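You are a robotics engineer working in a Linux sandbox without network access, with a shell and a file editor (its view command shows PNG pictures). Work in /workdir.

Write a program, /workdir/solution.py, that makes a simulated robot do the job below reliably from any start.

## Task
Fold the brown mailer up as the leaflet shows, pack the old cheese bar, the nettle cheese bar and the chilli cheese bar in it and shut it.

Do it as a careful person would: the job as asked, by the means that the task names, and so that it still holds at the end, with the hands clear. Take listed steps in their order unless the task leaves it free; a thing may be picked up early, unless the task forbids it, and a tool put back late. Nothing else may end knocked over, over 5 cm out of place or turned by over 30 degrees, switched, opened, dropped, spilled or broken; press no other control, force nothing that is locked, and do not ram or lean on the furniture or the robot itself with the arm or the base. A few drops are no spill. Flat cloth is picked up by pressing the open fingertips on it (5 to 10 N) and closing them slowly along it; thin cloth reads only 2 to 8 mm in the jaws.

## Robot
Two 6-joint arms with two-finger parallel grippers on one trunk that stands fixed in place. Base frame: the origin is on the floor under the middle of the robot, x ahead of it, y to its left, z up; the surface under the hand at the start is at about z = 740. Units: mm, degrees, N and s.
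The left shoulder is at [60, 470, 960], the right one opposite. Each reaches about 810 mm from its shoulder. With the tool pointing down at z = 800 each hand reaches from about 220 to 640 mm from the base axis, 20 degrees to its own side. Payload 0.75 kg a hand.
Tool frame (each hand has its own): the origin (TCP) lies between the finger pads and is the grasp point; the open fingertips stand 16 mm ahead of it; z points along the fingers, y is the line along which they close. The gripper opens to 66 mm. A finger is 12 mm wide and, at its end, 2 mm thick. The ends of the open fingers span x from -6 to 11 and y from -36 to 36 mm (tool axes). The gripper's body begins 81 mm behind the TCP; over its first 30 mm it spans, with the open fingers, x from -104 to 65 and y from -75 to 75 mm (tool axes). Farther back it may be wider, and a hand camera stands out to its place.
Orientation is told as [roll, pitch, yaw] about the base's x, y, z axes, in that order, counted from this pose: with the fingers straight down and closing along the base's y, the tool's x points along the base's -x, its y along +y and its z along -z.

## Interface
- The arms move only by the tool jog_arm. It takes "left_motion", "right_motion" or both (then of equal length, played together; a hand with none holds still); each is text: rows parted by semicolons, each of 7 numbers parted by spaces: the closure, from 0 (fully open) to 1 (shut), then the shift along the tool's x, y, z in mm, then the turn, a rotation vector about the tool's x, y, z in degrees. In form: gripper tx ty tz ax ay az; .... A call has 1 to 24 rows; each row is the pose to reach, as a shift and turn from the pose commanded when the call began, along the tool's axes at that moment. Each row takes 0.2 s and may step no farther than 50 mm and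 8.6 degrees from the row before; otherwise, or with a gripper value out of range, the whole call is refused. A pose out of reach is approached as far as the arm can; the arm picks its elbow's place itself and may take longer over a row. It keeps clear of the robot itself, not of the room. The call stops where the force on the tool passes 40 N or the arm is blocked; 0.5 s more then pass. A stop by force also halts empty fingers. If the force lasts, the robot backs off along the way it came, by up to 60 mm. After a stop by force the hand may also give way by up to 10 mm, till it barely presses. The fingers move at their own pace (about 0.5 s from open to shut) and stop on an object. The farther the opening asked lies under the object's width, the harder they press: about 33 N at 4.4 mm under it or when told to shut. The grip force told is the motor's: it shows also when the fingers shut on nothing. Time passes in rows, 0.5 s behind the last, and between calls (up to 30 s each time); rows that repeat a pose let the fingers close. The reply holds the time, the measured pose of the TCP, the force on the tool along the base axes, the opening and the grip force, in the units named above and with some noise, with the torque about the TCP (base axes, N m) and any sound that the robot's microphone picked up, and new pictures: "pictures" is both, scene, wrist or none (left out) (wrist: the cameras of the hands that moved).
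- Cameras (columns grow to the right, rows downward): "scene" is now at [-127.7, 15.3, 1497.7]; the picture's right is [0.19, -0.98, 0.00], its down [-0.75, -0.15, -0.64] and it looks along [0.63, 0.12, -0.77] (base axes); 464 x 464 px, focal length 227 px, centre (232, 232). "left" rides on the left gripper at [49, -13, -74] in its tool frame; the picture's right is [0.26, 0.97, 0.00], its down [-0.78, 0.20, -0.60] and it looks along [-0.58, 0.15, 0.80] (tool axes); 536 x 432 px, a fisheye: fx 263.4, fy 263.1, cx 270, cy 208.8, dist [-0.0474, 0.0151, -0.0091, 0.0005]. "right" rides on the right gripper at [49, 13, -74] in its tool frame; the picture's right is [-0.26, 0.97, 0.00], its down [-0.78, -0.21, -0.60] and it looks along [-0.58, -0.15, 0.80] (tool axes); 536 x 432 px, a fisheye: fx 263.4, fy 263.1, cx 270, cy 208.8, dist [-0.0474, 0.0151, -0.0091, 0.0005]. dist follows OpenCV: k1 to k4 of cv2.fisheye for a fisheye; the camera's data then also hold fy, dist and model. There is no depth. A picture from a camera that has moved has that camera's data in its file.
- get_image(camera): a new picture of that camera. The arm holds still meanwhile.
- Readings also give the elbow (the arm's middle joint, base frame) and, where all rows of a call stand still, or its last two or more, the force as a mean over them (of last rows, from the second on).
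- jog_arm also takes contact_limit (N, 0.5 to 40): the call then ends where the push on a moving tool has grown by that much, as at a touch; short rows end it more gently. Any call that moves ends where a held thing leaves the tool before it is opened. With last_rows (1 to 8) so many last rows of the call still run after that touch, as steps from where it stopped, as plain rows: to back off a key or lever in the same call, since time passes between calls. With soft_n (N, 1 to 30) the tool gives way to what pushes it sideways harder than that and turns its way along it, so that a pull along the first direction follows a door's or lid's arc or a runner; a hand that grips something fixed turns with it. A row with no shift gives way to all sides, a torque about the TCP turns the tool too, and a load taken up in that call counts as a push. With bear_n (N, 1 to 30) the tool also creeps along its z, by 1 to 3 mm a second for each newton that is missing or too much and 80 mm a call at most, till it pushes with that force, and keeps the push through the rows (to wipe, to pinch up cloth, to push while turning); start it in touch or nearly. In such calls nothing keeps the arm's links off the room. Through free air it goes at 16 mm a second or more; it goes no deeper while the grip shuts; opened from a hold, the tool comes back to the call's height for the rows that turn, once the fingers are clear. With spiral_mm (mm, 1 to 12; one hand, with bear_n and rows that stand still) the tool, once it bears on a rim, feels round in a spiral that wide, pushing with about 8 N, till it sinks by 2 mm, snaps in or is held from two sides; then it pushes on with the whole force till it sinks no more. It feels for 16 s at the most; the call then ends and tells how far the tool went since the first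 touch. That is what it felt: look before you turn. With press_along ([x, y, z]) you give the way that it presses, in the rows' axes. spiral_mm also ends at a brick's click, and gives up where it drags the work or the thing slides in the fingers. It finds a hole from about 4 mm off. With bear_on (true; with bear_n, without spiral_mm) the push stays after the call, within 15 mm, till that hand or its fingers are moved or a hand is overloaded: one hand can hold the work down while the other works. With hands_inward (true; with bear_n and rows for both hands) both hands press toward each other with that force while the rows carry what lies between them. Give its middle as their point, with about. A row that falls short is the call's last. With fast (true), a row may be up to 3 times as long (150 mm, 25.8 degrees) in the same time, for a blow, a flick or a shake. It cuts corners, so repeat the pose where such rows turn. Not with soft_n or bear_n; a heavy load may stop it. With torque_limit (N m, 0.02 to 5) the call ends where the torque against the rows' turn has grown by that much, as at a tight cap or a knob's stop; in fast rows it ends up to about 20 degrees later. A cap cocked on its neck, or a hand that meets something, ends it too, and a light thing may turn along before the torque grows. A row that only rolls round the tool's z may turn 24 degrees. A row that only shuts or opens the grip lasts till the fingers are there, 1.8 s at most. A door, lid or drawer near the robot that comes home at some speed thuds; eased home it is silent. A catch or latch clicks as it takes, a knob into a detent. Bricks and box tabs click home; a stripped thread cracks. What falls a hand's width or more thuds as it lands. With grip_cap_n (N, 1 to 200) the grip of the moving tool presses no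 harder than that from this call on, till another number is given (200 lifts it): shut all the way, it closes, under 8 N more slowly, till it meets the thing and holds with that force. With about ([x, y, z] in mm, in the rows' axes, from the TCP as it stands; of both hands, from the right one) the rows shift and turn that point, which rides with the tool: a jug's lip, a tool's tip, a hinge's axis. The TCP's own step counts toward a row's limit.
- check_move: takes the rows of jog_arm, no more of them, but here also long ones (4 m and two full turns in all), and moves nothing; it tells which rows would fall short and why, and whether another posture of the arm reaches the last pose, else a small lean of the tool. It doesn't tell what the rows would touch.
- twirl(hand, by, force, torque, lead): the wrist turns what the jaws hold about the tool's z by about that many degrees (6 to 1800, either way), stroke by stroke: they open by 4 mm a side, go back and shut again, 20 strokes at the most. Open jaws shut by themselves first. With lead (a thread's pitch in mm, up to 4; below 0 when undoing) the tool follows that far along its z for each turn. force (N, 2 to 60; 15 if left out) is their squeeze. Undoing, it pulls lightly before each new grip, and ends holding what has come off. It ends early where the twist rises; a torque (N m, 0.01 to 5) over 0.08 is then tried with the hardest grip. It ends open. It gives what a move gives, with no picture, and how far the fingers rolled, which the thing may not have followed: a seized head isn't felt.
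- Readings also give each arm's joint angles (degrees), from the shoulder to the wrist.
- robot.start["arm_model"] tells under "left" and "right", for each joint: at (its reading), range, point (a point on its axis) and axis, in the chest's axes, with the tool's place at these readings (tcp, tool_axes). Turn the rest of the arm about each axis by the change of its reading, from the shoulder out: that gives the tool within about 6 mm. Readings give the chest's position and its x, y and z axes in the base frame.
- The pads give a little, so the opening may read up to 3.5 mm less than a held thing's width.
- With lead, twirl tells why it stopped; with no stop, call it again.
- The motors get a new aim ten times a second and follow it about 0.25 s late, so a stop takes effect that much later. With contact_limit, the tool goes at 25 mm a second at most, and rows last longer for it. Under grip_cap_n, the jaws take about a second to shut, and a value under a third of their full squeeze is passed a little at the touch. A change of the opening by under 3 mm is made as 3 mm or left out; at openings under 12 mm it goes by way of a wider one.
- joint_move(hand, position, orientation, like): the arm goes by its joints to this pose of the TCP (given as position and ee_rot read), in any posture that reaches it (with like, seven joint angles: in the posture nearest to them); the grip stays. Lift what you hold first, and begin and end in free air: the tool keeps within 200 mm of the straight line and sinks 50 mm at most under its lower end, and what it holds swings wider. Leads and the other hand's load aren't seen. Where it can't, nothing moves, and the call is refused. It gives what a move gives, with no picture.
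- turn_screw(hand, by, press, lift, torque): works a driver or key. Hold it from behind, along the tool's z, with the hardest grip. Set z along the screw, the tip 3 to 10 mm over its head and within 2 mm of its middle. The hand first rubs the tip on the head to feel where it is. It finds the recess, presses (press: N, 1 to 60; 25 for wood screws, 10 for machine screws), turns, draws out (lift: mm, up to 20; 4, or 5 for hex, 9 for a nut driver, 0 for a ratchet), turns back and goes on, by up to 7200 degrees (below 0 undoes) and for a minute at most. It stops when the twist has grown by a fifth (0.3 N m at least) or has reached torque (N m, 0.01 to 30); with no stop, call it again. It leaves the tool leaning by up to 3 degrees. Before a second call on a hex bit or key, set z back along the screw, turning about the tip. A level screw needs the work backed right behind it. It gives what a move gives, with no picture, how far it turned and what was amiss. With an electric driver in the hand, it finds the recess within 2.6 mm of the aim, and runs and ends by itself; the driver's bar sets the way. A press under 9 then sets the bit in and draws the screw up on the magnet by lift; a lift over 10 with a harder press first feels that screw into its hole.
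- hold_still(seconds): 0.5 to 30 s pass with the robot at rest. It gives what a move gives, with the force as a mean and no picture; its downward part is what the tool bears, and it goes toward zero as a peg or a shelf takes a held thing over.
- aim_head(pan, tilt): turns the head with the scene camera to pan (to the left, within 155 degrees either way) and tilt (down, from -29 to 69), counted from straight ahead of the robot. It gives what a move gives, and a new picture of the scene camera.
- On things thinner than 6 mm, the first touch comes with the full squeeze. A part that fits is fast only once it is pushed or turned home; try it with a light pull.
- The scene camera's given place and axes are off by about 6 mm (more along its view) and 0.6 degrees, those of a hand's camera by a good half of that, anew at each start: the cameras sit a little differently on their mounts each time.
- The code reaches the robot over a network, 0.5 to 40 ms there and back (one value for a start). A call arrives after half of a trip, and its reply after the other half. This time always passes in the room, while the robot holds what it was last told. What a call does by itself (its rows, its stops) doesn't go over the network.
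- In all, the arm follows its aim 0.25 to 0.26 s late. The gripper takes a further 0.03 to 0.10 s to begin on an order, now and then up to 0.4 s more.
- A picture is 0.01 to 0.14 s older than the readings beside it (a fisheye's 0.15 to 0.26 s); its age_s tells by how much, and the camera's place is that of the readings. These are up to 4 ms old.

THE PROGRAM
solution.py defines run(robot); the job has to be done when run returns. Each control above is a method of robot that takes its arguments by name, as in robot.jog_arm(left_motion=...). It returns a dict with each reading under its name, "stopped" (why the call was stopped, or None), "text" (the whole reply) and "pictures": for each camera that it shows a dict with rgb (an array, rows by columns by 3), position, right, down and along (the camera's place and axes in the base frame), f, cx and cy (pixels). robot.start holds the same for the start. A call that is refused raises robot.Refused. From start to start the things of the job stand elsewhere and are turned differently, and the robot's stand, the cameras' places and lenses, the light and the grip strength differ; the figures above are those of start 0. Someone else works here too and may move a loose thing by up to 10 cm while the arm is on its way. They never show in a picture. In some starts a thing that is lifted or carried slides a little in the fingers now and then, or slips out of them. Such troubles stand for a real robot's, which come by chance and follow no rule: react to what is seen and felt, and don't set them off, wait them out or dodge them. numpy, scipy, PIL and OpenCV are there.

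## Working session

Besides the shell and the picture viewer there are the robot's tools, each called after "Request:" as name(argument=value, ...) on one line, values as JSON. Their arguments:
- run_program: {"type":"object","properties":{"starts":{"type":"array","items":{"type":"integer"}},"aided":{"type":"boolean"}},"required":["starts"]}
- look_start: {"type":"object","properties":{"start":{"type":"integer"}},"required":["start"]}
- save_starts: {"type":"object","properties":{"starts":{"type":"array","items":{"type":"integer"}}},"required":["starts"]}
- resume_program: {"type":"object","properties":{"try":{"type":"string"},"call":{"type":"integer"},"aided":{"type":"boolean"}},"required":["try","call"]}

Start 0 reads:
time_s: 0.0
left_position: [333.1, 252.2, 1064.1]
left_ee_rot: [0.4, 0.6, -0.1]
left_wrist_force: [0.0, 0.0, -0.2]
left_torque: [-0.02, 0.0, 0.01]
left_opening: 66.0
left_finger_force: 0.0
left_joint angles: [38.5, -1.4, 0.0, 91.0, 0.1, 91.2, 38.4]
left_elbow: [100.9, 438.0, 1261.0]
right_position: [288.8, -6.4, 1060.1]
right_ee_rot: [-0.8, 0.4, 0.3]
right_wrist_force: [-0.5, 0.2, -0.9]
right_torque: [-0.03, 0.02, 0.02]
right_opening: 66.0
right_finger_force: 0.2
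right_joint angles: [63.7, 41.3, 0.0, 26.5, 0.1, 113.2, 63.4]
right_elbow: [167.0, -251.9, 1145.9]
chest position: [0.1, -0.0, 960.1]
chest axes: [[1.0, 0.0, 0.0], [0.0, 1.0, 0.0], [0.0, 0.0, 1.0]]
head pan, tilt: [11.0, 50.0]
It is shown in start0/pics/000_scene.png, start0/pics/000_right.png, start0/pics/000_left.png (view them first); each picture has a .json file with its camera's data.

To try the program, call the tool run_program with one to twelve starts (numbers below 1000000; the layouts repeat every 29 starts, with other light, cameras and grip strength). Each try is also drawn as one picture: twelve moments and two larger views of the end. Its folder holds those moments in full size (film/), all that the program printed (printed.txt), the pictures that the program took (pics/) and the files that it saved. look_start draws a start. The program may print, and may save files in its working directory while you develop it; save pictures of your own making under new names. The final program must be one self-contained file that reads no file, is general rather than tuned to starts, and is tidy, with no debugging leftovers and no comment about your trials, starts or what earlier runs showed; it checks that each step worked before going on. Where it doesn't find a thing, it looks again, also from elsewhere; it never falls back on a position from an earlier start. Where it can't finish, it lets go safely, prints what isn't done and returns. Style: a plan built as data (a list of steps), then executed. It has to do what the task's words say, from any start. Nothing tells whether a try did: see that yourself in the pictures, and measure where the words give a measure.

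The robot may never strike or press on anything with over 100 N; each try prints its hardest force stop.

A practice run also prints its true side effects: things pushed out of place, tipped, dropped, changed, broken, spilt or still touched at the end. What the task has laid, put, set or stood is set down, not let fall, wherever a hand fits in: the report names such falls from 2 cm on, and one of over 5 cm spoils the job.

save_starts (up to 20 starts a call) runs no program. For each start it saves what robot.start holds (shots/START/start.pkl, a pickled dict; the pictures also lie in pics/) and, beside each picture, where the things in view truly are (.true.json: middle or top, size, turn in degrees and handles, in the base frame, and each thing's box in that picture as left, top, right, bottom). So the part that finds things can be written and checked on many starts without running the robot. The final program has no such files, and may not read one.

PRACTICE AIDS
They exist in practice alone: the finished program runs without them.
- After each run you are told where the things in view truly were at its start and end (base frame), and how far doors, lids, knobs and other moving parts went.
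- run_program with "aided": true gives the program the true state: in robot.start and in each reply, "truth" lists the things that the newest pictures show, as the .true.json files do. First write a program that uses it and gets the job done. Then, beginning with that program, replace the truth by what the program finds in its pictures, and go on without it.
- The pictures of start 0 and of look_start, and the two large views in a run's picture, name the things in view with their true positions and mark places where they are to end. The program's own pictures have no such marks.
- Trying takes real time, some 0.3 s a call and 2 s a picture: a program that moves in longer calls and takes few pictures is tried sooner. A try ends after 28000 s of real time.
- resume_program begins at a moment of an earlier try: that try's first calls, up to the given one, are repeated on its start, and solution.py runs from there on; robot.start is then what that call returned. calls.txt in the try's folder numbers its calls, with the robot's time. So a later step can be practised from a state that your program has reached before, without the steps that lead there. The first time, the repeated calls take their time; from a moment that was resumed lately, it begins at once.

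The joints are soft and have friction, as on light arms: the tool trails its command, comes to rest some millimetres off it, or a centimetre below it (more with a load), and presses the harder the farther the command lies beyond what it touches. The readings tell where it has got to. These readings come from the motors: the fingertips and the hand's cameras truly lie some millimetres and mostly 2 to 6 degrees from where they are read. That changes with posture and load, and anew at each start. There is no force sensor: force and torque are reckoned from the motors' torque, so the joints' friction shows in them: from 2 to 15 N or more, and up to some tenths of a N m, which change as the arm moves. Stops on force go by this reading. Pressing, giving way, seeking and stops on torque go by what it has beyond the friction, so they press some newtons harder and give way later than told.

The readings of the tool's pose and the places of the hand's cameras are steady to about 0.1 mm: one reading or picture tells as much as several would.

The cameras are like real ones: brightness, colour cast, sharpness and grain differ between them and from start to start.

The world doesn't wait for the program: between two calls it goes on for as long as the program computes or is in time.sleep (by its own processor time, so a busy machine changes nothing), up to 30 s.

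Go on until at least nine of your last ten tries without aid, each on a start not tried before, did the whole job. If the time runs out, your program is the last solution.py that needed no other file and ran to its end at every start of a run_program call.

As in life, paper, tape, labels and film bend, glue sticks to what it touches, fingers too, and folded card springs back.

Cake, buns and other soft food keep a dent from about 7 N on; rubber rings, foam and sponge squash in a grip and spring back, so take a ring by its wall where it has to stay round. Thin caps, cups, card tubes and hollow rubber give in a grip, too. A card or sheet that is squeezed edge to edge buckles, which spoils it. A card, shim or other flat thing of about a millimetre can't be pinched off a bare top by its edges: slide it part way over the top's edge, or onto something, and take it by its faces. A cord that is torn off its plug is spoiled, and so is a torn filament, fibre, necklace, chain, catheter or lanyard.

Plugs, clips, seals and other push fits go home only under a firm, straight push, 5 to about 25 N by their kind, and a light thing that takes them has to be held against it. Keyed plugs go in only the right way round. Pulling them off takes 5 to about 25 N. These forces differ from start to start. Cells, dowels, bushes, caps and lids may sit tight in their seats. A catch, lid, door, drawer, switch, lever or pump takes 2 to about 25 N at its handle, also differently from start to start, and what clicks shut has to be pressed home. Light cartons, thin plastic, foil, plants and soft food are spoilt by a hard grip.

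```bash
cd /workdir; ls -laR . | head -50; cat start0/pics/*.json; nproc; free -g; python3 -c "import sys; print(sys.version)"; pip list 2>/dev/null
```

```text
.:
total 16
drwxr-xr-x  4 agent agent 4096 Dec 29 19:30 .
drwxr-xr-x 22 root  root  4096 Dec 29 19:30 ..
drwxr-xr-x  2 agent agent 4096 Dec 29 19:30 pics
drwxr-xr-x  3 agent agent 4096 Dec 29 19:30 start0

./pics:
total 8
drwxr-xr-x 2 agent agent 4096 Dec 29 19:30 .
drwxr-xr-x 4 agent agent 4096 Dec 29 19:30 ..

./start0:
total 12
drwxr-xr-x 3 agent agent 4096 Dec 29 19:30 .
drwxr-xr-x 4 agent agent 4096 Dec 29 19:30 ..
drwxr-xr-x 2 agent agent 4096 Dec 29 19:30 pics

./start0/pics:
total 940
drwxr-xr-x 2 agent agent   4096 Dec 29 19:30 .
drwxr-xr-x 3 agent agent   4096 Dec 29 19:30 ..
-rw-r--r-- 1 agent agent    271 Jan  1  1970 000_left.json
-rw-r--r-- 1 agent agent 284185 Jan  1  1970 000_left.png
-rw-r--r-- 1 agent agent    271 Jan  1  1970 000_right.json
-rw-r--r-- 1 agent agent 314401 Jan  1  1970 000_right.png
-rw-r--r-- 1 agent agent    196 Jan  1  1970 000_scene.json
-rw-r--r-- 1 agent agent 338645 Jan  1  1970 000_scene.png
{"position": [285.4, 238.1, 1138.8], "right": [-0.2552, 0.9668, 0.0111], "down": [0.782, 0.1996, 0.5904], "along": [0.5686, 0.1593, -0.807], "f": 263.4, "cx": 270.0, "cy": 208.8, "fy": 263.1, "dist": [-0.0474, 0.0151, -0.0091, 0.0005], "model": "fisheye", "age_s": 0.188}{"position": [240.3, 7.2, 1133.8], "right": [0.2504, 0.968, -0.015], "down": [0.7809, -0.1928, 0.5941], "along": [0.5722, -0.1606, -0.8043], "f": 263.4, "cx": 270.0, "cy": 208.8, "fy": 263.1, "dist": [-0.0474, 0.0151, -0.0091, 0.0005], "model": "fisheye", "age_s": 0.182}{"position": [-127.7, 15.3, 1497.7], "right": [0.1904, -0.9817, 0.0], "down": [-0.7515, -0.1458, -0.6434], "along": [0.6316, 0.1225, -0.7656], "f": 227.3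, "cx": 232.0, "cy": 232.0, "age_s": 0.124}2
               total        used        free      shared  buff/cache   available
Mem:               3           0           3           0           0           3
Swap:              0           0           0
3.13.15 (main, Aug  5 2026, 12:25:43) [GCC 15.3.0]
```

View /workdir/start0/pics/000_scene.png

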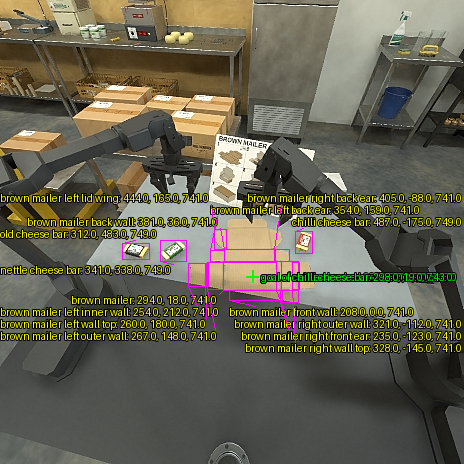

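View /workdir/start0/pics/000_right.png

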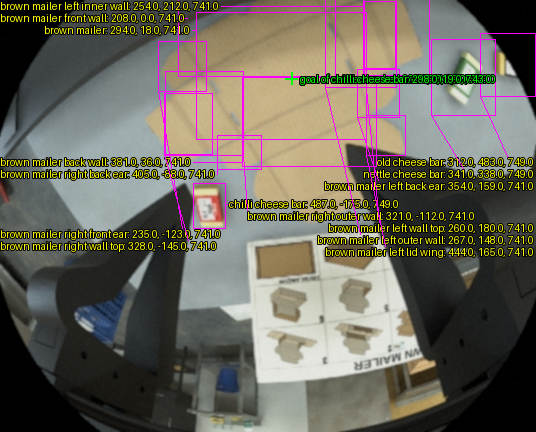

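View /workdir/start0/pics/000_left.png

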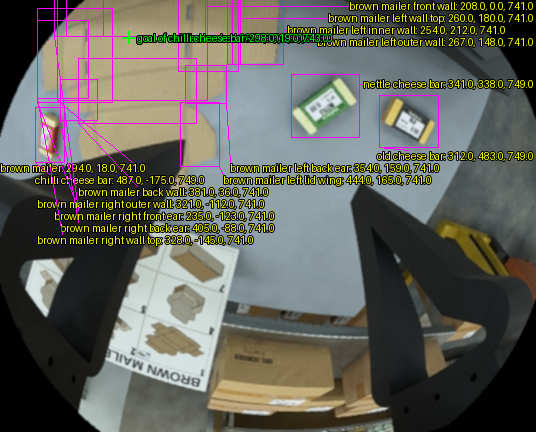

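Request:
save_starts(starts=[0,1,2,3,4,5,6,7,8,9,10,11,12,13,14,15,16,17,18,19])

```text
shots/0: start.pkl, pics/000_scene.true.json, pics/000_right.true.json, pics/000_left.true.json
shots/1: start.pkl, pics/000_scene.true.json, pics/000_right.true.json, pics/000_left.true.json
shots/2: start.pkl, pics/000_scene.true.json, pics/000_right.true.json, pics/000_left.true.json
shots/3: start.pkl, pics/000_scene.true.json, pics/000_right.true.json, pics/000_left.true.json
shots/4: start.pkl, pics/000_scene.true.json, pics/000_right.true.json, pics/000_left.true.json
shots/5: start.pkl, pics/000_scene.true.json, pics/000_right.true.json, pics/000_left.true.json
shots/6: start.pkl, pics/000_scene.true.json, pics/000_right.true.json, pics/000_left.true.json
shots/7: start.pkl, pics/000_scene.true.json, pics/000_right.true.json, pics/000_left.true.json
shots/8: start.pkl, pics/000_scene.true.json, pics/000_right.true.json, pics/000_left.true.json
shots/9: start.pkl, pics/000_scene.true.json, pics/000_right.true.json, pics/000_left.true.json
shots/10: start.pkl, pics/000_scene.true.json, pics/000_right.true.json, pics/000_left.true.json
shots/11: start.pkl, pics/000_scene.true.json, pics/000_right.true.json, pics/000_left.true.json
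shots/12: start.pkl, pics/000_scene.true.json, pics/000_right.true.json, pics/000_left.true.json
shots/13: start.pkl, pics/000_scene.true.json, pics/000_right.true.json, pics/000_left.true.json
shots/14: start.pkl, pics/000_scene.true.json, pics/000_right.true.json, pics/000_left.true.json
shots/15: start.pkl, pics/000_scene.true.json, pics/000_right.true.json, pics/000_left.true.json
shots/16: start.pkl, pics/000_scene.true.json, pics/000_right.true.json, pics/000_left.true.json
shots/17: start.pkl, pics/000_scene.true.json, pics/000_right.true.json, pics/000_left.true.json
shots/18: start.pkl, pics/000_scene.true.json, pics/000_right.true.json, pics/000_left.true.json
shots/19: start.pkl, pics/000_scene.true.json, pics/000_right.true.json, pics/000_left.true.json
```

Request:
save_starts(starts=[20,21,22,23,24,25,26,27,28])

```text
shots/20: start.pkl, pics/000_scene.true.json, pics/000_right.true.json, pics/000_left.true.json
shots/21: start.pkl, pics/000_scene.true.json, pics/000_right.true.json, pics/000_left.true.json
shots/22: start.pkl, pics/000_scene.true.json, pics/000_right.true.json, pics/000_left.true.json
shots/23: start.pkl, pics/000_scene.true.json, pics/000_right.true.json, pics/000_left.true.json
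shots/24: start.pkl, pics/000_scene.true.json, pics/000_right.true.json, pics/000_left.true.json
shots/25: start.pkl, pics/000_scene.true.json, pics/000_right.true.json, pics/000_left.true.json
shots/26: start.pkl, pics/000_scene.true.json, pics/000_right.true.json, pics/000_left.true.json
shots/27: start.pkl, pics/000_scene.true.json, pics/000_right.true.json, pics/000_left.true.json
shots/28: start.pkl, pics/000_scene.true.json, pics/000_right.true.json, pics/000_left.true.json
```

```bash
cd /workdir; ls -R shots/0; cat shots/0/pics/000_scene.true.json; python3 -c "
import pickle
s=pickle.load(open('shots/0/start.pkl','rb'))
for k,v in s.items():
    if k=='pictures':
        for c,p in v.items(): print(c,{a:(b if a!='rgb' else b.shape) for a,b in p.items()})
    else: print(k,':',v)
import numpy, scipy, cv2, PIL
print(numpy.__version__, scipy.__version__, cv2.__version__, PIL.__version__)
"; python3 -c "import matplotlib; print(matplotlib.__version__)"; python3 -c "import mujoco"; which gcc g++ cc
```

```text
shots/0:
pics
start.pkl

shots/0/pics:
000_left.json
000_left.png
000_left.true.json
000_right.json
000_right.png
000_right.true.json
000_scene.json
000_scene.png
000_scene.true.json
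{"time_s": 0.0, "things": [{"name": "brown mailer", "centre": [294.0, 18.0, 741.0], "size": [206.0, 118.0, 3.0], "yaw": -78.0, "tilt": 0, "foot_top_z": [740.0, 743.0], "box": [223, 261, 281, 290]}, {"name": "old cheese bar", "centre": [312.0, 483.0, 749.0], "size": [90.0, 46.0, 18.0], "yaw": 85.0, "tilt": 0, "foot_top_z": [740.0, 758.0], "box": [122, 243, 149, 259]}, {"name": "brown mailer inside", "top": [298.0, 19.0, 743.0], "size": [162.0, 91.0], "yaw": -78.0}, {"name": "nettle cheese bar", "centre": [341.0, 338.0, 749.0], "size": [90.0, 46.0, 18.0], "yaw": -34.0, "tilt": 0, "foot_top_z": [740.0, 758.0], "box": [160, 240, 186, 261]}, {"name": "chilli cheese bar", "centre": [487.0, -175.0, 749.0], "size": [90.0, 46.0, 18.0], "yaw": -15.0, "tilt": 0, "foot_top_z": [740.0, 758.0], "box": [295, 231, 312, 253]}, {"name": "brown mailer front wall", "centre": [208.0, 0.0, 741.0], "moves": "turns", "axis": [-0.2, 0.98, 0.0], "pivot": [237.0, 6.0, 741.0], "now": 0.0, "shut_open": [90.0, 0.0], "box": [229, 290, 282, 300]}, {"name": "brown mailer back wall", "centre": [381.0, 36.0, 741.0], "moves": "turns", "axis": [0.2, -0.98, 0.0], "pivot": [352.0, 30.0, 741.0], "now": -0.0, "shut_open": [90.0, 0.0], "box": [224, 249, 275, 262]}, {"name": "brown mailer left inner wall", "centre": [254.0, 212.0, 741.0], "handles": [[250.0, 232.0, 741.0]], "moves": "turns", "axis": [0.98, 0.2, 0.0], "pivot": [260.0, 183.0, 741.0], "now": 0.0, "shut_open": [90.0, 0.0], "box": [188, 263, 206, 286]}, {"name": "brown mailer left back ear", "centre": [354.0, 159.0, 741.0], "handles": [[346.0, 179.0, 741.0]], "moves": "turns", "axis": [0.98, 0.2, 0.0], "pivot": [361.0, 134.0, 741.0], "now": 0.0, "shut_open": [90.0, 0.0], "box": [210, 250, 224, 262]}, {"name": "brown mailer right outer wall", "centre":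 [321.0, -112.0, 741.0], "moves": "turns", "axis": [-0.98, -0.2, 0.0], "pivot": [315.0, -83.0, 741.0], "now": -0.0, "shut_open": [90.0, 0.0], "box": [276, 261, 298, 290]}, {"name": "brown mailer left wall top", "centre": [260.0, 180.0, 741.0], "moves": "turns", "axis": [0.98, 0.2, 0.0], "pivot": [261.0, 177.0, 741.0], "now": 0.0, "shut_open": [90.0, 0.0], "box": [205, 263, 208, 286]}, {"name": "brown mailer right front ear", "centre": [235.0, -123.0, 741.0], "handles": [[243.0, -143.0, 741.0]], "moves": "turns", "axis": [-0.98, -0.2, 0.0], "pivot": [227.0, -98.0, 741.0], "now": -0.0, "shut_open": [90.0, 0.0], "box": [280, 290, 298, 302]}, {"name": "brown mailer left outer wall", "centre": [267.0, 148.0, 741.0], "moves": "turns", "axis": [0.98, 0.2, 0.0], "pivot": [273.0, 119.0, 741.0], "now": -0.0, "shut_open": [90.0, 0.0], "box": [207, 262, 223, 289]}, {"name": "brown mailer right back ear", "centre": [405.0, -88.0, 741.0], "handles": [[406.0, -109.0, 741.0]], "moves": "turns", "axis": [-0.98, -0.2, 0.0], "pivot": [402.0, -62.0, 741.0], "now": 0.0, "shut_open": [90.0, 0.0], "box": [274, 249, 289, 261]}, {"name": "brown mailer right wall top", "centre": [328.0, -145.0, 741.0], "moves": "turns", "axis": [-0.98, -0.2, 0.0], "pivot": [327.0, -141.0, 741.0], "now": 0.0, "shut_open": [90.0, 0.0], "box": [292, 262, 299, 289]}, {"name": "brown mailer left lid wing", "centre": [444.0, 165.0, 741.0], "handles": [[452.0, 187.0, 741.0]], "moves": "turns", "axis": [0.98, 0.2, 0.0], "pivot": [446.0, 143.0, 741.0], "now": 0.0, "shut_open": [90.0, 0.0], "box": [214, 229, 226, 249]}]}stopped : None
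text : time_s: 0.0
left_position: [333.1, 252.2, 1064.1]
left_ee_rot: [0.4, 0.6, -0.1]
left_wrist_force: [0.0, 0.0, -0.2]
left_torque: [-0.02, 0.0, 0.01]
left_opening: 66.0
left_finger_force: 0.0
left_joint angles: [38.5, -1.4, 0.0, 91.0, 0.1, 91.2, 38.4]
left_elbow: [100.9, 438.0, 1261.0]
right_position: [288.8, -6.4, 1060.1]
right_ee_rot: [-0.8, 0.4, 0.3]
right_wrist_force: [-0.5, 0.2, -0.9]
right_torque: [-0.03, 0.02, 0.02]
right_opening: 66.0
right_finger_force: 0.2
right_joint angles: [63.7, 41.3, 0.0, 26.5, 0.1, 113.2, 63.4]
right_elbow: [167.0, -251.9, 1145.9]
chest position: [0.1, -0.0, 960.1]
chest axes: [[1.0, 0.0, 0.0], [0.0, 1.0, 0.0], [0.0, 0.0, 1.0]]
head pan, tilt: [11.0, 50.0]
time_s : 0.0
left_position : [333.1, 252.2, 1064.1]
left_ee_rot : [0.4, 0.6, -0.1]
left_wrist_force : [0.0, 0.0, -0.2]
left_torque : [-0.02, 0.0, 0.01]
left_opening : 66.0
left_finger_force : 0.0
left_joint angles : [38.5, -1.4, 0.0, 91.0, 0.1, 91.2, 38.4]
left_elbow : [100.9, 438.0, 1261.0]
right_position : [288.8, -6.4, 1060.1]
right_ee_rot : [-0.8, 0.4, 0.3]
right_wrist_force : [-0.5, 0.2, -0.9]
right_torque : [-0.03, 0.02, 0.02]
right_opening : 66.0
right_finger_force : 0.2
right_joint angles : [63.7, 41.3, 0.0, 26.5, 0.1, 113.2, 63.4]
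right_elbow : [167.0, -251.9, 1145.9]
chest position : [0.1, -0.0, 960.1]
chest axes : [[1.0, 0.0, 0.0], [0.0, 1.0, 0.0], [0.0, 0.0, 1.0]]
head pan, tilt : [11.0, 50.0]
scene {'position': array([-127.7,   15.3, 1497.7]), 'right': array([ 0.1904, -0.9817,  0.    ]), 'down': array([-0.7515, -0.1458, -0.6434]), 'along': array([ 0.6316,  0.1225, -0.7656]), 'f': 227.3, 'cx': 232.0, 'cy': 232.0, 'age_s': 0.124, 'rgb': (464, 464, 3)}
right {'position': array([ 240.3,    7.2, 1133.8]), 'right': array([ 0.2504,  0.968 , -0.015 ]), 'down': array([ 0.7809, -0.1928,  0.5941]), 'along': array([ 0.5722, -0.1606, -0.8043]), 'f': 263.4, 'cx': 270.0, 'cy': 208.8, 'fy': 263.1, 'dist': array([-0.0474,  0.0151, -0.0091,  0.0005]), 'model': 'fisheye', 'age_s': 0.182, 'rgb': (432, 536, 3)}
left {'position': array([ 285.4,  238.1, 1138.8]), 'right': array([-0.2552,  0.9668,  0.0111]), 'down': array([0.782 , 0.1996, 0.5904]), 'along': array([ 0.5686,  0.1593, -0.807 ]), 'f': 263.4, 'cx': 270.0, 'cy': 208.8, 'fy': 263.1, 'dist': array([-0.0474,  0.0151, -0.0091,  0.0005]), 'model': 'fisheye', 'age_s': 0.188, 'rgb': (432, 536, 3)}
arm_model : {'left': {'at': [38.51, -1.41, 0.0, 90.96, 0.06, 91.24, 38.36], 'range': [[-175.0, 175.0], [-104.0, 70.0], [0.0, 0.0], [2.0, 178.0], [-175.0, 175.0], [-105.0, 126.0], [-175.0, 175.0]], 'point': [[60.0, 470.0, -48.0], [60.0, 470.0, 0.0], [60.0, 470.0, 0.0], [100.8, 437.5, 301.4], [257.3, 313.0, 303.0], [335.5, 250.7, 303.7], [334.3, 251.6, 199.0]], 'axis': [[0.0, 0.0, -1.0], [0.6227, 0.7825, 0.0], [0.0, 0.0, 0.0], [0.6227, 0.7825, 0.0], [-0.7825, 0.6227, -0.0079], [0.6227, 0.7825, -0.001], [0.0114, -0.0078, 0.9999]], 'slides': [False, False, False, False, False, False, False], 'tcp': [333.3, 252.3, 104.0], 'tool_axes': [[-0.9999, 0.0019, 0.0106], [0.002, 1.0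, 0.0078], [-0.0106, 0.0078, -0.9999]]}, 'right': {'at': [63.73, 41.28, 0.0, 26.48, 0.05, 113.2, 63.44], 'range': [[-175.0, 175.0], [-104.0, 70.0], [0.0, 0.0], [2.0, 178.0], [-175.0, 175.0], [-105.0, 126.0], [-175.0, 175.0]], 'point': [[60.0, -470.0, -48.1], [60.0, -470.0, 0.0], [60.0, -470.0, 0.0], [167.4, -252.4, 186.2], [249.3, -86.4, 261.9], [290.3, -3.4, 299.8], [289.4, -4.9, 195.0]], 'axis': [[0.0, 0.0, 1.0], [-0.8967, 0.4426, 0.0], [0.0, 0.0, 0.0], [-0.8967, 0.4426, 0.0], [0.4096, 0.83, 0.3786], [-0.8969, 0.4423, 0.0008], [-0.0081, -0.0146, -0.9999]], 'slides': [False, False, False, False, False, False, False], 'tcp': [288.7, -6.3, 100.0], 'tool_axes': [[-1.0, -0.0046, 0.0074], [-0.0047, 0.9999, -0.0145], [-0.0073, -0.0146, -0.9999]]}}
2.3.5 1.16.1 4.12.0 12.3.0Traceback (most recent call last):
  File "<string>", line 1, in <module>
    import matplotlib; print(matplotlib.__version__)
    ^^^^^^^^^^^^^^^^^
ModuleNotFoundError: No module named 'matplotlib'
which: no gcc in (/usr/local/sbin:/usr/local/bin:/usr/sbin:/usr/bin:/sbin:/bin)
which: no g++ in (/usr/local/sbin:/usr/local/bin:/usr/sbin:/usr/bin:/sbin:/bin)
which: no cc in (/usr/local/sbin:/usr/local/bin:/usr/sbin:/usr/bin:/sbin:/bin)
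```

Request:
look_start(start=1)

```text
time_s: 0.0
left_position: [319.5, 336.3, 1068.6]
left_ee_rot: [0.4, 0.6, 0.0]
left_wrist_force: [-0.9, -0.5, -0.8]
left_torque: [0.0, 0.08, -0.03]
left_opening: 66.0
left_finger_force: 0.1
left_joint angles: [27.3, -12.3, 0.0, 101.8, -0.1, 91.2, 27.2]
left_elbow: [55.1, 472.9, 1266.0]
right_position: [285.1, -43.7, 1047.2]
right_ee_rot: [-0.7, 0.5, 0.3]
right_wrist_force: [0.5, 0.4, 0.2]
right_torque: [0.02, 0.01, -0.01]
right_opening: 66.0
right_finger_force: 0.0
right_joint angles: [62.1, 26.8, 0.0, 54.3, 0.2, 99.7, 61.8]
right_elbow: [148.1, -303.0, 1201.1]
chest position: [0.1, -0.1, 960.1]
chest axes: [[1.0, 0.0, 0.0], [0.0, 1.0, 0.0], [0.0, 0.0, 1.0]]
head pan, tilt: [15.6, 60.3]
pictures: runs/003_start1/pics/000_scene.png, runs/003_start1/pics/000_right.png, runs/003_start1/pics/000_left.png
```

```bash
cd /workdir; mkdir -p tmp; python3 -c "
import pickle, numpy as np, cv2
ims=[]
for i in range(29):
    s=pickle.load(open(f'shots/{i}/start.pkl','rb'))
    im=s['pictures']['scene']['rgb'][:,:,::-1].copy()
    cv2.putText(im,str(i),(5,25),0,1,(0,255,255),2)
    ims.append(cv2.resize(im,(464,464)))
ims+= [ims[0]*0]*7
for k in range(3):
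    g=np.vstack([np.hstack(ims[k*12+r*4:k*12+r*4+4]) for r in range(3)])
    cv2.imwrite(f'tmp/grid{k}.png',g)
import json
for i in range(29):
    th={}
    for c in ['scene','left','right']:
        for t in json.load(open(f'shots/{i}/pics/000_{c}.true.json'))['things']: th[t['name']]=t
    print(i,[(n,t.get('centre'),t.get('size'),t.get('yaw')) for n,t in th.items() if 'pivot' not in t and 'inside' not in n])
"

```

```text
0 [('brown mailer', [294.0, 18.0, 741.0], [206.0, 118.0, 3.0], -78.0), ('old cheese bar', [312.0, 483.0, 749.0], [90.0, 46.0, 18.0], 85.0), ('nettle cheese bar', [341.0, 338.0, 749.0], [90.0, 46.0, 18.0], -34.0), ('chilli cheese bar', [487.0, -175.0, 749.0], [90.0, 46.0, 18.0], -15.0)]
1 [('brown mailer', [366.0, 64.0, 741.0], [206.0, 118.0, 3.0], -101.0), ('old cheese bar', [452.0, 477.0, 749.0], [90.0, 46.0, 18.0], 127.0), ('nettle cheese bar', [376.0, 352.0, 749.0], [90.0, 46.0, 18.0], -40.0), ('chilli cheese bar', [532.0, -184.0, 749.0], [90.0, 46.0, 18.0], -60.0)]
2 [('brown mailer', [306.0, 81.0, 741.0], [206.0, 118.0, 3.0], -97.0), ('old cheese bar', [346.0, 413.0, 749.0], [90.0, 46.0, 18.0], -37.0), ('nettle cheese bar', [569.0, 349.0, 749.0], [90.0, 46.0, 18.0], 44.0), ('chilli cheese bar', [462.0, -246.0, 749.0], [90.0, 46.0, 18.0], 104.0)]
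3 [('brown mailer', [324.0, -38.0, 741.0], [206.0, 118.0, 3.0], -92.0), ('old cheese bar', [474.0, 174.0, 749.0], [90.0, 46.0, 18.0], 117.0), ('nettle cheese bar', [381.0, 240.0, 749.0], [90.0, 46.0, 18.0], 75.0), ('chilli cheese bar', [524.0, -335.0, 749.0], [90.0, 46.0, 18.0], 174.0)]
4 [('brown mailer', [369.0, -18.0, 741.0], [206.0, 118.0, 3.0], -117.0), ('old cheese bar', [357.0, 320.0, 749.0], [90.0, 46.0, 18.0], -145.0), ('nettle cheese bar', [590.0, 206.0, 749.0], [90.0, 46.0, 18.0], -164.0), ('chilli cheese bar', [488.0, -354.0, 749.0], [90.0, 46.0, 18.0], -33.0)]
5 [('brown mailer', [252.0, 9.0, 741.0], [206.0, 118.0, 3.0], -84.0), ('old cheese bar', [403.0, 258.0, 749.0], [90.0, 46.0, 18.0], 100.0), ('nettle cheese bar', [379.0, 394.0, 749.0], [90.0, 46.0, 18.0], -50.0), ('chilli cheese bar', [295.0, -309.0, 749.0], [90.0, 46.0, 18.0], -134.0)]
6 [('brown mailer', [378.0, -1.0, 741.0], [206.0, 118.0, 3.0], -58.0), ('old cheese bar', [444.0, 382.0, 749.0], [90.0, 46.0, 18.0], -126.0), ('nettle cheese bar', [663.0, 161.0, 749.0], [90.0, 46.0, 18.0], -60.0), ('chilli cheese bar', [584.0, -268.0, 749.0], [90.0, 46.0, 18.0], -58.0)]
7 [('brown mailer', [374.0, 99.0, 741.0], [206.0, 118.0, 3.0], -116.0), ('old cheese bar', [374.0, 410.0, 749.0], [90.0, 46.0, 18.0], 154.0), ('nettle cheese bar', [506.0, 431.0, 749.0], [90.0, 46.0, 18.0], 176.0), ('chilli cheese bar', [487.0, -292.0, 749.0], [90.0, 46.0, 18.0], 177.0)]
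8 [('brown mailer', [311.0, 98.0, 741.0], [206.0, 118.0, 3.0], -84.0), ('old cheese bar', [471.0, 290.0, 749.0], [90.0, 46.0, 18.0], 21.0), ('nettle cheese bar', [474.0, 440.0, 749.0], [90.0, 46.0, 18.0], 74.0), ('chilli cheese bar', [297.0, -243.0, 749.0], [90.0, 46.0, 18.0], 12.0)]
9 [('brown mailer', [274.0, -137.0, 741.0], [206.0, 118.0, 3.0], -67.0), ('old cheese bar', [424.0, 118.0, 749.0], [90.0, 46.0, 18.0], -15.0), ('nettle cheese bar', [600.0, 226.0, 749.0], [90.0, 46.0, 18.0], -173.0), ('chilli cheese bar', [443.0, -387.0, 749.0], [90.0, 46.0, 18.0], 146.0)]
10 [('brown mailer', [357.0, -19.0, 741.0], [206.0, 118.0, 3.0], -116.0), ('old cheese bar', [373.0, 386.0, 749.0], [90.0, 46.0, 18.0], 15.0), ('nettle cheese bar', [326.0, 252.0, 749.0], [90.0, 46.0, 18.0], 20.0), ('chilli cheese bar', [382.0, -373.0, 749.0], [90.0, 46.0, 18.0], 150.0)]
11 [('brown mailer', [342.0, -30.0, 741.0], [206.0, 118.0, 3.0], -74.0), ('old cheese bar', [581.0, 212.0, 749.0], [90.0, 46.0, 18.0], 157.0), ('nettle cheese bar', [538.0, 345.0, 749.0], [90.0, 46.0, 18.0], -44.0), ('chilli cheese bar', [528.0, -352.0, 749.0], [90.0, 46.0, 18.0], -137.0)]
12 [('brown mailer', [259.0, -102.0, 741.0], [206.0, 118.0, 3.0], -96.0), ('old cheese bar', [441.0, 177.0, 749.0], [90.0, 46.0, 18.0], -132.0), ('nettle cheese bar', [337.0, 247.0, 749.0], [90.0, 46.0, 18.0], 65.0), ('chilli cheese bar', [308.0, -491.0, 749.0], [90.0, 46.0, 18.0], -114.0)]
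13 [('brown mailer', [322.0, 71.0, 741.0], [206.0, 118.0, 3.0], -99.0), ('old cheese bar', [532.0, 283.0, 749.0], [90.0, 46.0, 18.0], -118.0), ('nettle cheese bar', [473.0, 463.0, 749.0], [90.0, 46.0, 18.0], 139.0), ('chilli cheese bar', [505.0, -195.0, 749.0], [90.0, 46.0, 18.0], -75.0)]
14 [('brown mailer', [367.0, -11.0, 741.0], [206.0, 118.0, 3.0], -61.0), ('old cheese bar', [332.0, 313.0, 749.0], [90.0, 46.0, 18.0], -113.0), ('nettle cheese bar', [554.0, 374.0, 749.0], [90.0, 46.0, 18.0], 123.0), ('chilli cheese bar', [502.0, -305.0, 749.0], [90.0, 46.0, 18.0], -75.0)]
15 [('brown mailer', [295.0, -10.0, 741.0], [206.0, 118.0, 3.0], -116.0), ('old cheese bar', [346.0, 326.0, 749.0], [90.0, 46.0, 18.0], -134.0), ('nettle cheese bar', [491.0, 204.0, 749.0], [90.0, 46.0, 18.0], -67.0), ('chilli cheese bar', [444.0, -336.0, 749.0], [90.0, 46.0, 18.0], -125.0)]
16 [('brown mailer', [322.0, -2.0, 741.0], [206.0, 118.0, 3.0], -60.0), ('old cheese bar', [296.0, 419.0, 749.0], [90.0, 46.0, 18.0], -27.0), ('nettle cheese bar', [514.0, 237.0, 749.0], [90.0, 46.0, 18.0], 11.0), ('chilli cheese bar', [487.0, -246.0, 749.0], [90.0, 46.0, 18.0], 4.0)]
17 [('brown mailer', [355.0, 78.0, 741.0], [206.0, 118.0, 3.0], -117.0), ('old cheese bar', [330.0, 357.0, 749.0], [90.0, 46.0, 18.0], -112.0), ('nettle cheese bar', [595.0, 220.0, 749.0], [90.0, 46.0, 18.0], 50.0), ('chilli cheese bar', [431.0, -345.0, 749.0], [90.0, 46.0, 18.0], 142.0)]
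18 [('brown mailer', [339.0, -81.0, 741.0], [206.0, 118.0, 3.0], -112.0), ('old cheese bar', [521.0, 151.0, 749.0], [90.0, 46.0, 18.0], 89.0), ('nettle cheese bar', [410.0, 226.0, 749.0], [90.0, 46.0, 18.0], -131.0), ('chilli cheese bar', [314.0, -443.0, 749.0], [90.0, 46.0, 18.0], 0.0)]
19 [('brown mailer', [370.0, 39.0, 741.0], [206.0, 118.0, 3.0], -95.0), ('old cheese bar', [411.0, 369.0, 749.0], [90.0, 46.0, 18.0], -141.0), ('nettle cheese bar', [654.0, 180.0, 749.0], [90.0, 46.0, 18.0], -92.0), ('chilli cheese bar', [436.0, -393.0, 749.0], [90.0, 46.0, 18.0], 121.0)]
20 [('brown mailer', [349.0, 52.0, 741.0], [206.0, 118.0, 3.0], -130.0), ('old cheese bar', [326.0, 443.0, 749.0], [90.0, 46.0, 18.0], 44.0), ('nettle cheese bar', [490.0, 349.0, 749.0], [90.0, 46.0, 18.0], 94.0), ('chilli cheese bar', [375.0, -298.0, 749.0], [90.0, 46.0, 18.0], 103.0)]
21 [('brown mailer', [287.0, 14.0, 741.0], [206.0, 118.0, 3.0], -89.0), ('old cheese bar', [375.0, 402.0, 749.0], [90.0, 46.0, 18.0], 161.0), ('nettle cheese bar', [563.0, 276.0, 749.0], [90.0, 46.0, 18.0], 154.0), ('chilli cheese bar', [437.0, -252.0, 749.0], [90.0, 46.0, 18.0], 133.0)]
22 [('brown mailer', [353.0, 81.0, 741.0], [206.0, 118.0, 3.0], -100.0), ('old cheese bar', [450.0, 474.0, 749.0], [90.0, 46.0, 18.0], 86.0), ('nettle cheese bar', [560.0, 316.0, 749.0], [90.0, 46.0, 18.0], 177.0), ('chilli cheese bar', [532.0, -158.0, 749.0], [90.0, 46.0, 18.0], 78.0)]
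23 [('brown mailer', [331.0, -40.0, 741.0], [206.0, 118.0, 3.0], -110.0), ('old cheese bar', [501.0, 209.0, 749.0], [90.0, 46.0, 18.0], 53.0), ('nettle cheese bar', [565.0, 427.0, 749.0], [90.0, 46.0, 18.0], 161.0), ('chilli cheese bar', [316.0, -383.0, 749.0], [90.0, 46.0, 18.0], 159.0)]
24 [('brown mailer', [348.0, -67.0, 741.0], [206.0, 118.0, 3.0], -84.0), ('old cheese bar', [296.0, 201.0, 749.0], [90.0, 46.0, 18.0], 179.0), ('nettle cheese bar', [315.0, 361.0, 749.0], [90.0, 46.0, 18.0], -142.0), ('chilli cheese bar', [440.0, -398.0, 749.0], [90.0, 46.0, 18.0], -36.0)]
25 [('brown mailer', [321.0, -53.0, 741.0], [206.0, 118.0, 3.0], -106.0), ('old cheese bar', [398.0, 216.0, 749.0], [90.0, 46.0, 18.0], 112.0), ('nettle cheese bar', [301.0, 350.0, 749.0], [90.0, 46.0, 18.0], 75.0), ('chilli cheese bar', [443.0, -408.0, 749.0], [90.0, 46.0, 18.0], -170.0)]
26 [('brown mailer', [289.0, 158.0, 741.0], [206.0, 118.0, 3.0], -98.0), ('old cheese bar', [540.0, 314.0, 749.0], [90.0, 46.0, 18.0], -146.0), ('nettle cheese bar', [526.0, 469.0, 749.0], [90.0, 46.0, 18.0], 80.0), ('chilli cheese bar', [480.0, -303.0, 749.0], [90.0, 46.0, 18.0], -83.0)]
27 [('brown mailer', [282.0, -78.0, 741.0], [206.0, 118.0, 3.0], -110.0), ('old cheese bar', [533.0, 317.0, 749.0], [90.0, 46.0, 18.0], -171.0), ('nettle cheese bar', [339.0, 312.0, 749.0], [90.0, 46.0, 18.0], 156.0), ('chilli cheese bar', [351.0, -342.0, 749.0], [90.0, 46.0, 18.0], 39.0)]
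28 [('brown mailer', [326.0, 60.0, 741.0], [206.0, 118.0, 3.0], -104.0), ('old cheese bar', [480.0, 418.0, 749.0], [90.0, 46.0, 18.0], -174.0), ('nettle cheese bar', [326.0, 435.0, 749.0], [90.0, 46.0, 18.0], 44.0), ('chilli cheese bar', [524.0, -285.0, 749.0], [90.0, 46.0, 18.0], -145.0)]
```

View /workdir/tmp/grid0.png

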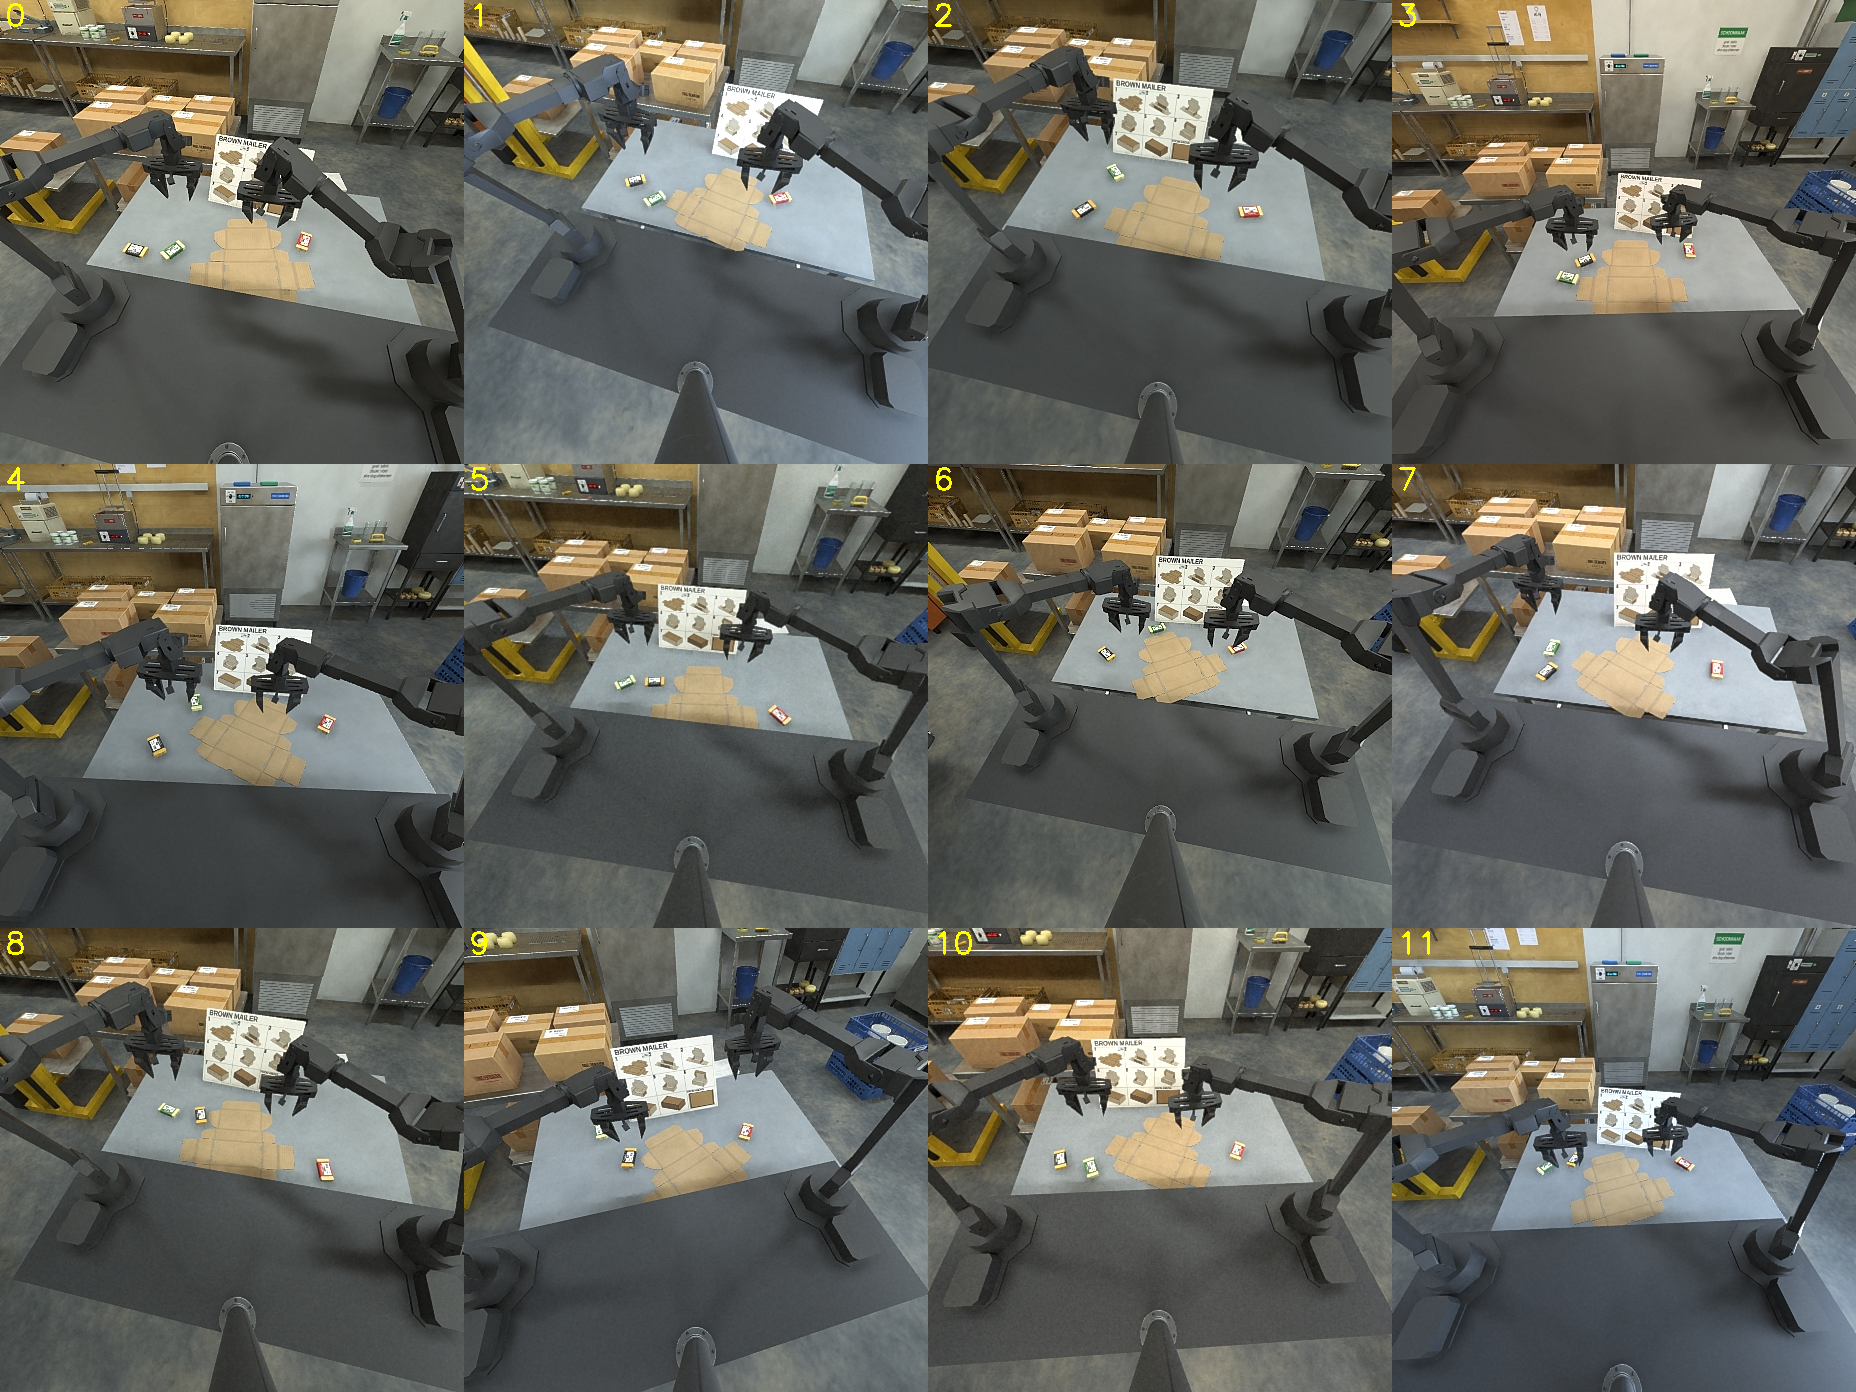

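```bash
cd /workdir; python3 -c "
import json, numpy as np, collections
D=collections.defaultdict(list)
for i in range(29):
    th={}
    for c in ['scene','left','right']:
        for t in json.load(open(f'shots/{i}/pics/000_{c}.true.json'))['things']: th[t['name']]=t
    m=th['brown mailer']; c=np.array(m['centre']); 
    # get yaw more accurately
    a=np.radians(m['yaw']+90)
    R=np.array([[np.cos(a),-np.sin(a),0],[np.sin(a),np.cos(a),0],[0,0,1]])
    for n,t in th.items():
        if 'pivot' in t:
            h=R.T@(np.array(t['handles'][0])-c) if 'handles' in t else np.zeros(3)
            D[n].append(np.r_[R.T@(np.array(t['centre'])-c),R.T@(np.array(t['pivot'])-c),R.T@np.array(t['axis']),h,t['shut_open'],t['now']])
        elif 'inside' in n: D[n].append(np.r_[R.T@(np.array(t['top'])-c),t['size']])
np.set_printoptions(precision=1,suppress=True,linewidth=200)
for n in sorted(D): print(n.ljust(35),len(D[n]),np.mean(D[n],0))
"; python3 -c "
import pickle, numpy as np, cv2
s=pickle.load(open('/workdir/shots/0/start.pkl','rb'))
cv2.imwrite('/workdir/tmp/a.png',cv2.resize(np.hstack([s['pictures'][c]['rgb'][::-1,::-1,::-1] for c in ['left','right']]),None,fx=1.8,fy=1.8,interpolation=cv2.INTER_CUBIC))
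"
```

```text
brown mailer back wall              24 [88.7 -0.1  0.  59.1  0.   0.  -0.  -1.   0.   0.   0.   0.  90.   0.   0. ]
brown mailer front wall             18 [-88.1   0.    0.  -58.9  -0.    0.    0.    1.    0.    0.    0.    0.   90.    0.    0. ]
brown mailer inside                 29 [  4.    0.1   2.  162.   91. ]
brown mailer left back ear          14 [ 87.6 126.    0.   89.3  99.8   0.    1.   -0.    0.   83.5 146.9   0.   90.    0.    0. ]
brown mailer left front ear         17 [-87.1 126.    0.  -89.1  99.7   0.    1.   -0.    0.  -83.2 146.8   0.   90.    0.    0. ]
brown mailer left inner wall        26 [  0.4 198.2   0.    0.4 169.1   0.    1.   -0.    0.    0.3 219.3   0.   90.    0.    0. ]
brown mailer left lid wing          10 [176.8 113.4   0.  174.   91.8   0.    1.   -0.    0.  189.3 133.5   0.   90.    0.    0. ]
brown mailer left outer wall        22 [  0.3 133.1   0.    0.2 103.3   0.    1.   -0.    0.    0.    0.    0.   90.    0.    0. ]
brown mailer left wall top          26 [  0.3 165.8   0.    0.2 162.3   0.    1.   -0.    0.    0.    0.    0.   90.    0.    0. ]
brown mailer lid                    12 [175.6  -0.1   0.  118.2   0.    0.   -0.   -1.    0.    0.    0.    0.   90.    0.    0. ]
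brown mailer right back ear         26 [  87.1 -126.2    0.    89.3  -99.9    0.    -1.     0.     0.    83.2 -147.     0.    90.     0.     0. ]
brown mailer right front ear        24 [ -87.2 -125.9    0.   -89.3  -99.9    0.    -1.     0.     0.   -83.3 -147.     0.    90.     0.     0. ]
brown mailer right inner wall       24 [  -0.  -198.2    0.    -0.1 -169.1    0.    -1.     0.     0.    -0.1 -219.3    0.    90.     0.     0. ]
brown mailer right lid wing         16 [ 176.5 -114.     0.   173.7  -92.2    0.    -1.     0.     0.   188.8 -134.2    0.    90.     0.     0. ]
brown mailer right outer wall       28 [  -0.  -132.9    0.    -0.2 -103.3    0.    -1.     0.     0.     0.     0.     0.    90.     0.     0. ]
brown mailer right wall top         28 [  -0.  -165.9    0.    -0.  -162.4    0.    -1.     0.     0.     0.     0.     0.    90.     0.     0. ]
brown mailer tuck flap              4 [258.5   0.7   0.  232.7   0.3   0.    0.   -1.    0.  276.8   0.6   0.   90.    0.    0. ]
```

View /workdir/tmp/a.png

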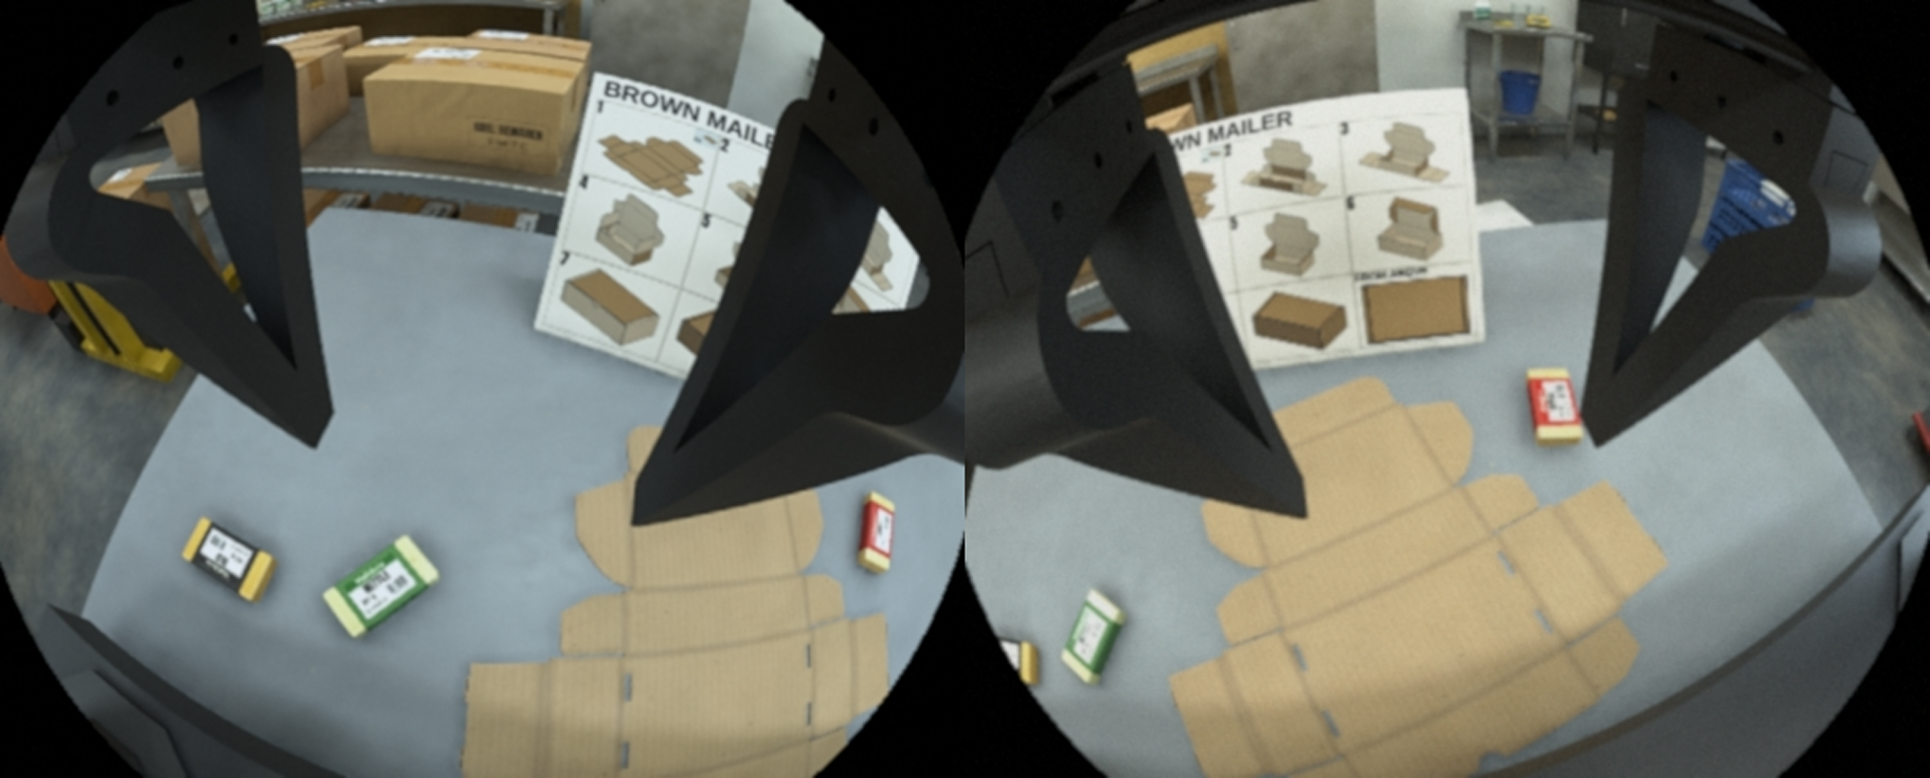

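```bash
cd /workdir; cat > solution.py <<'EOF'
import numpy as np, cv2, pickle
from scipy.spatial.transform import Rotation as Rot
R0=np.diag([-1.,1,-1])
def rpy2R(r): return Rot.from_euler('xyz',r,degrees=True).as_matrix()@R0
def R2rpy(R): return Rot.from_matrix(R@R0).as_euler('xyz',degrees=True)
def run(robot):
    print([a for a in dir(robot) if not a.startswith('_')])
    print(robot.start.keys())
    def jm(h,p,o):
        try:
            r=robot.joint_move(hand=h,position=list(p),orientation=list(o))
            print(h,p,o,'->',r[h+'_position'],r[h+'_ee_rot'],r[h+'_joint angles'],r['time_s'],r['stopped'])
            return r
        except robot.Refused as e: print('refused',e)
    r=jm('left',[333,400,1064],[0,0,0])
    print(r['text']); print(r.keys())
    jm('right',[560,-20,960],[0,-30,0])
    r=robot.get_image(camera='right'); print(r['text'])
    jm('right',[640,0,960],[0,-35,0])
    robot.get_image(camera='right')
    jm('right',[640,40,900],[0,-35,0])
    robot.get_image(camera='right')
    jm('right',[640,120,900],[0,-35,0])
    robot.get_image(camera='right')
    jm('right',[640,120,1000],[0,-35,0])
    robot.get_image(camera='right')
    jm('right',[330,-20,1000],[0,25,0])
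    robot.get_image(camera='right')
    jm('right',[300,-20,900],[0,25,0])
    robot.get_image(camera='right')
    jm('left',[330,300,960],[-50,0,0])
    robot.get_image(camera='left')
    robot.get_image(camera='scene')
    jm('right',[300,-300,1050],[0,0,0])
    robot.get_image(camera='scene')
EOF
```

```text
(no output)
```

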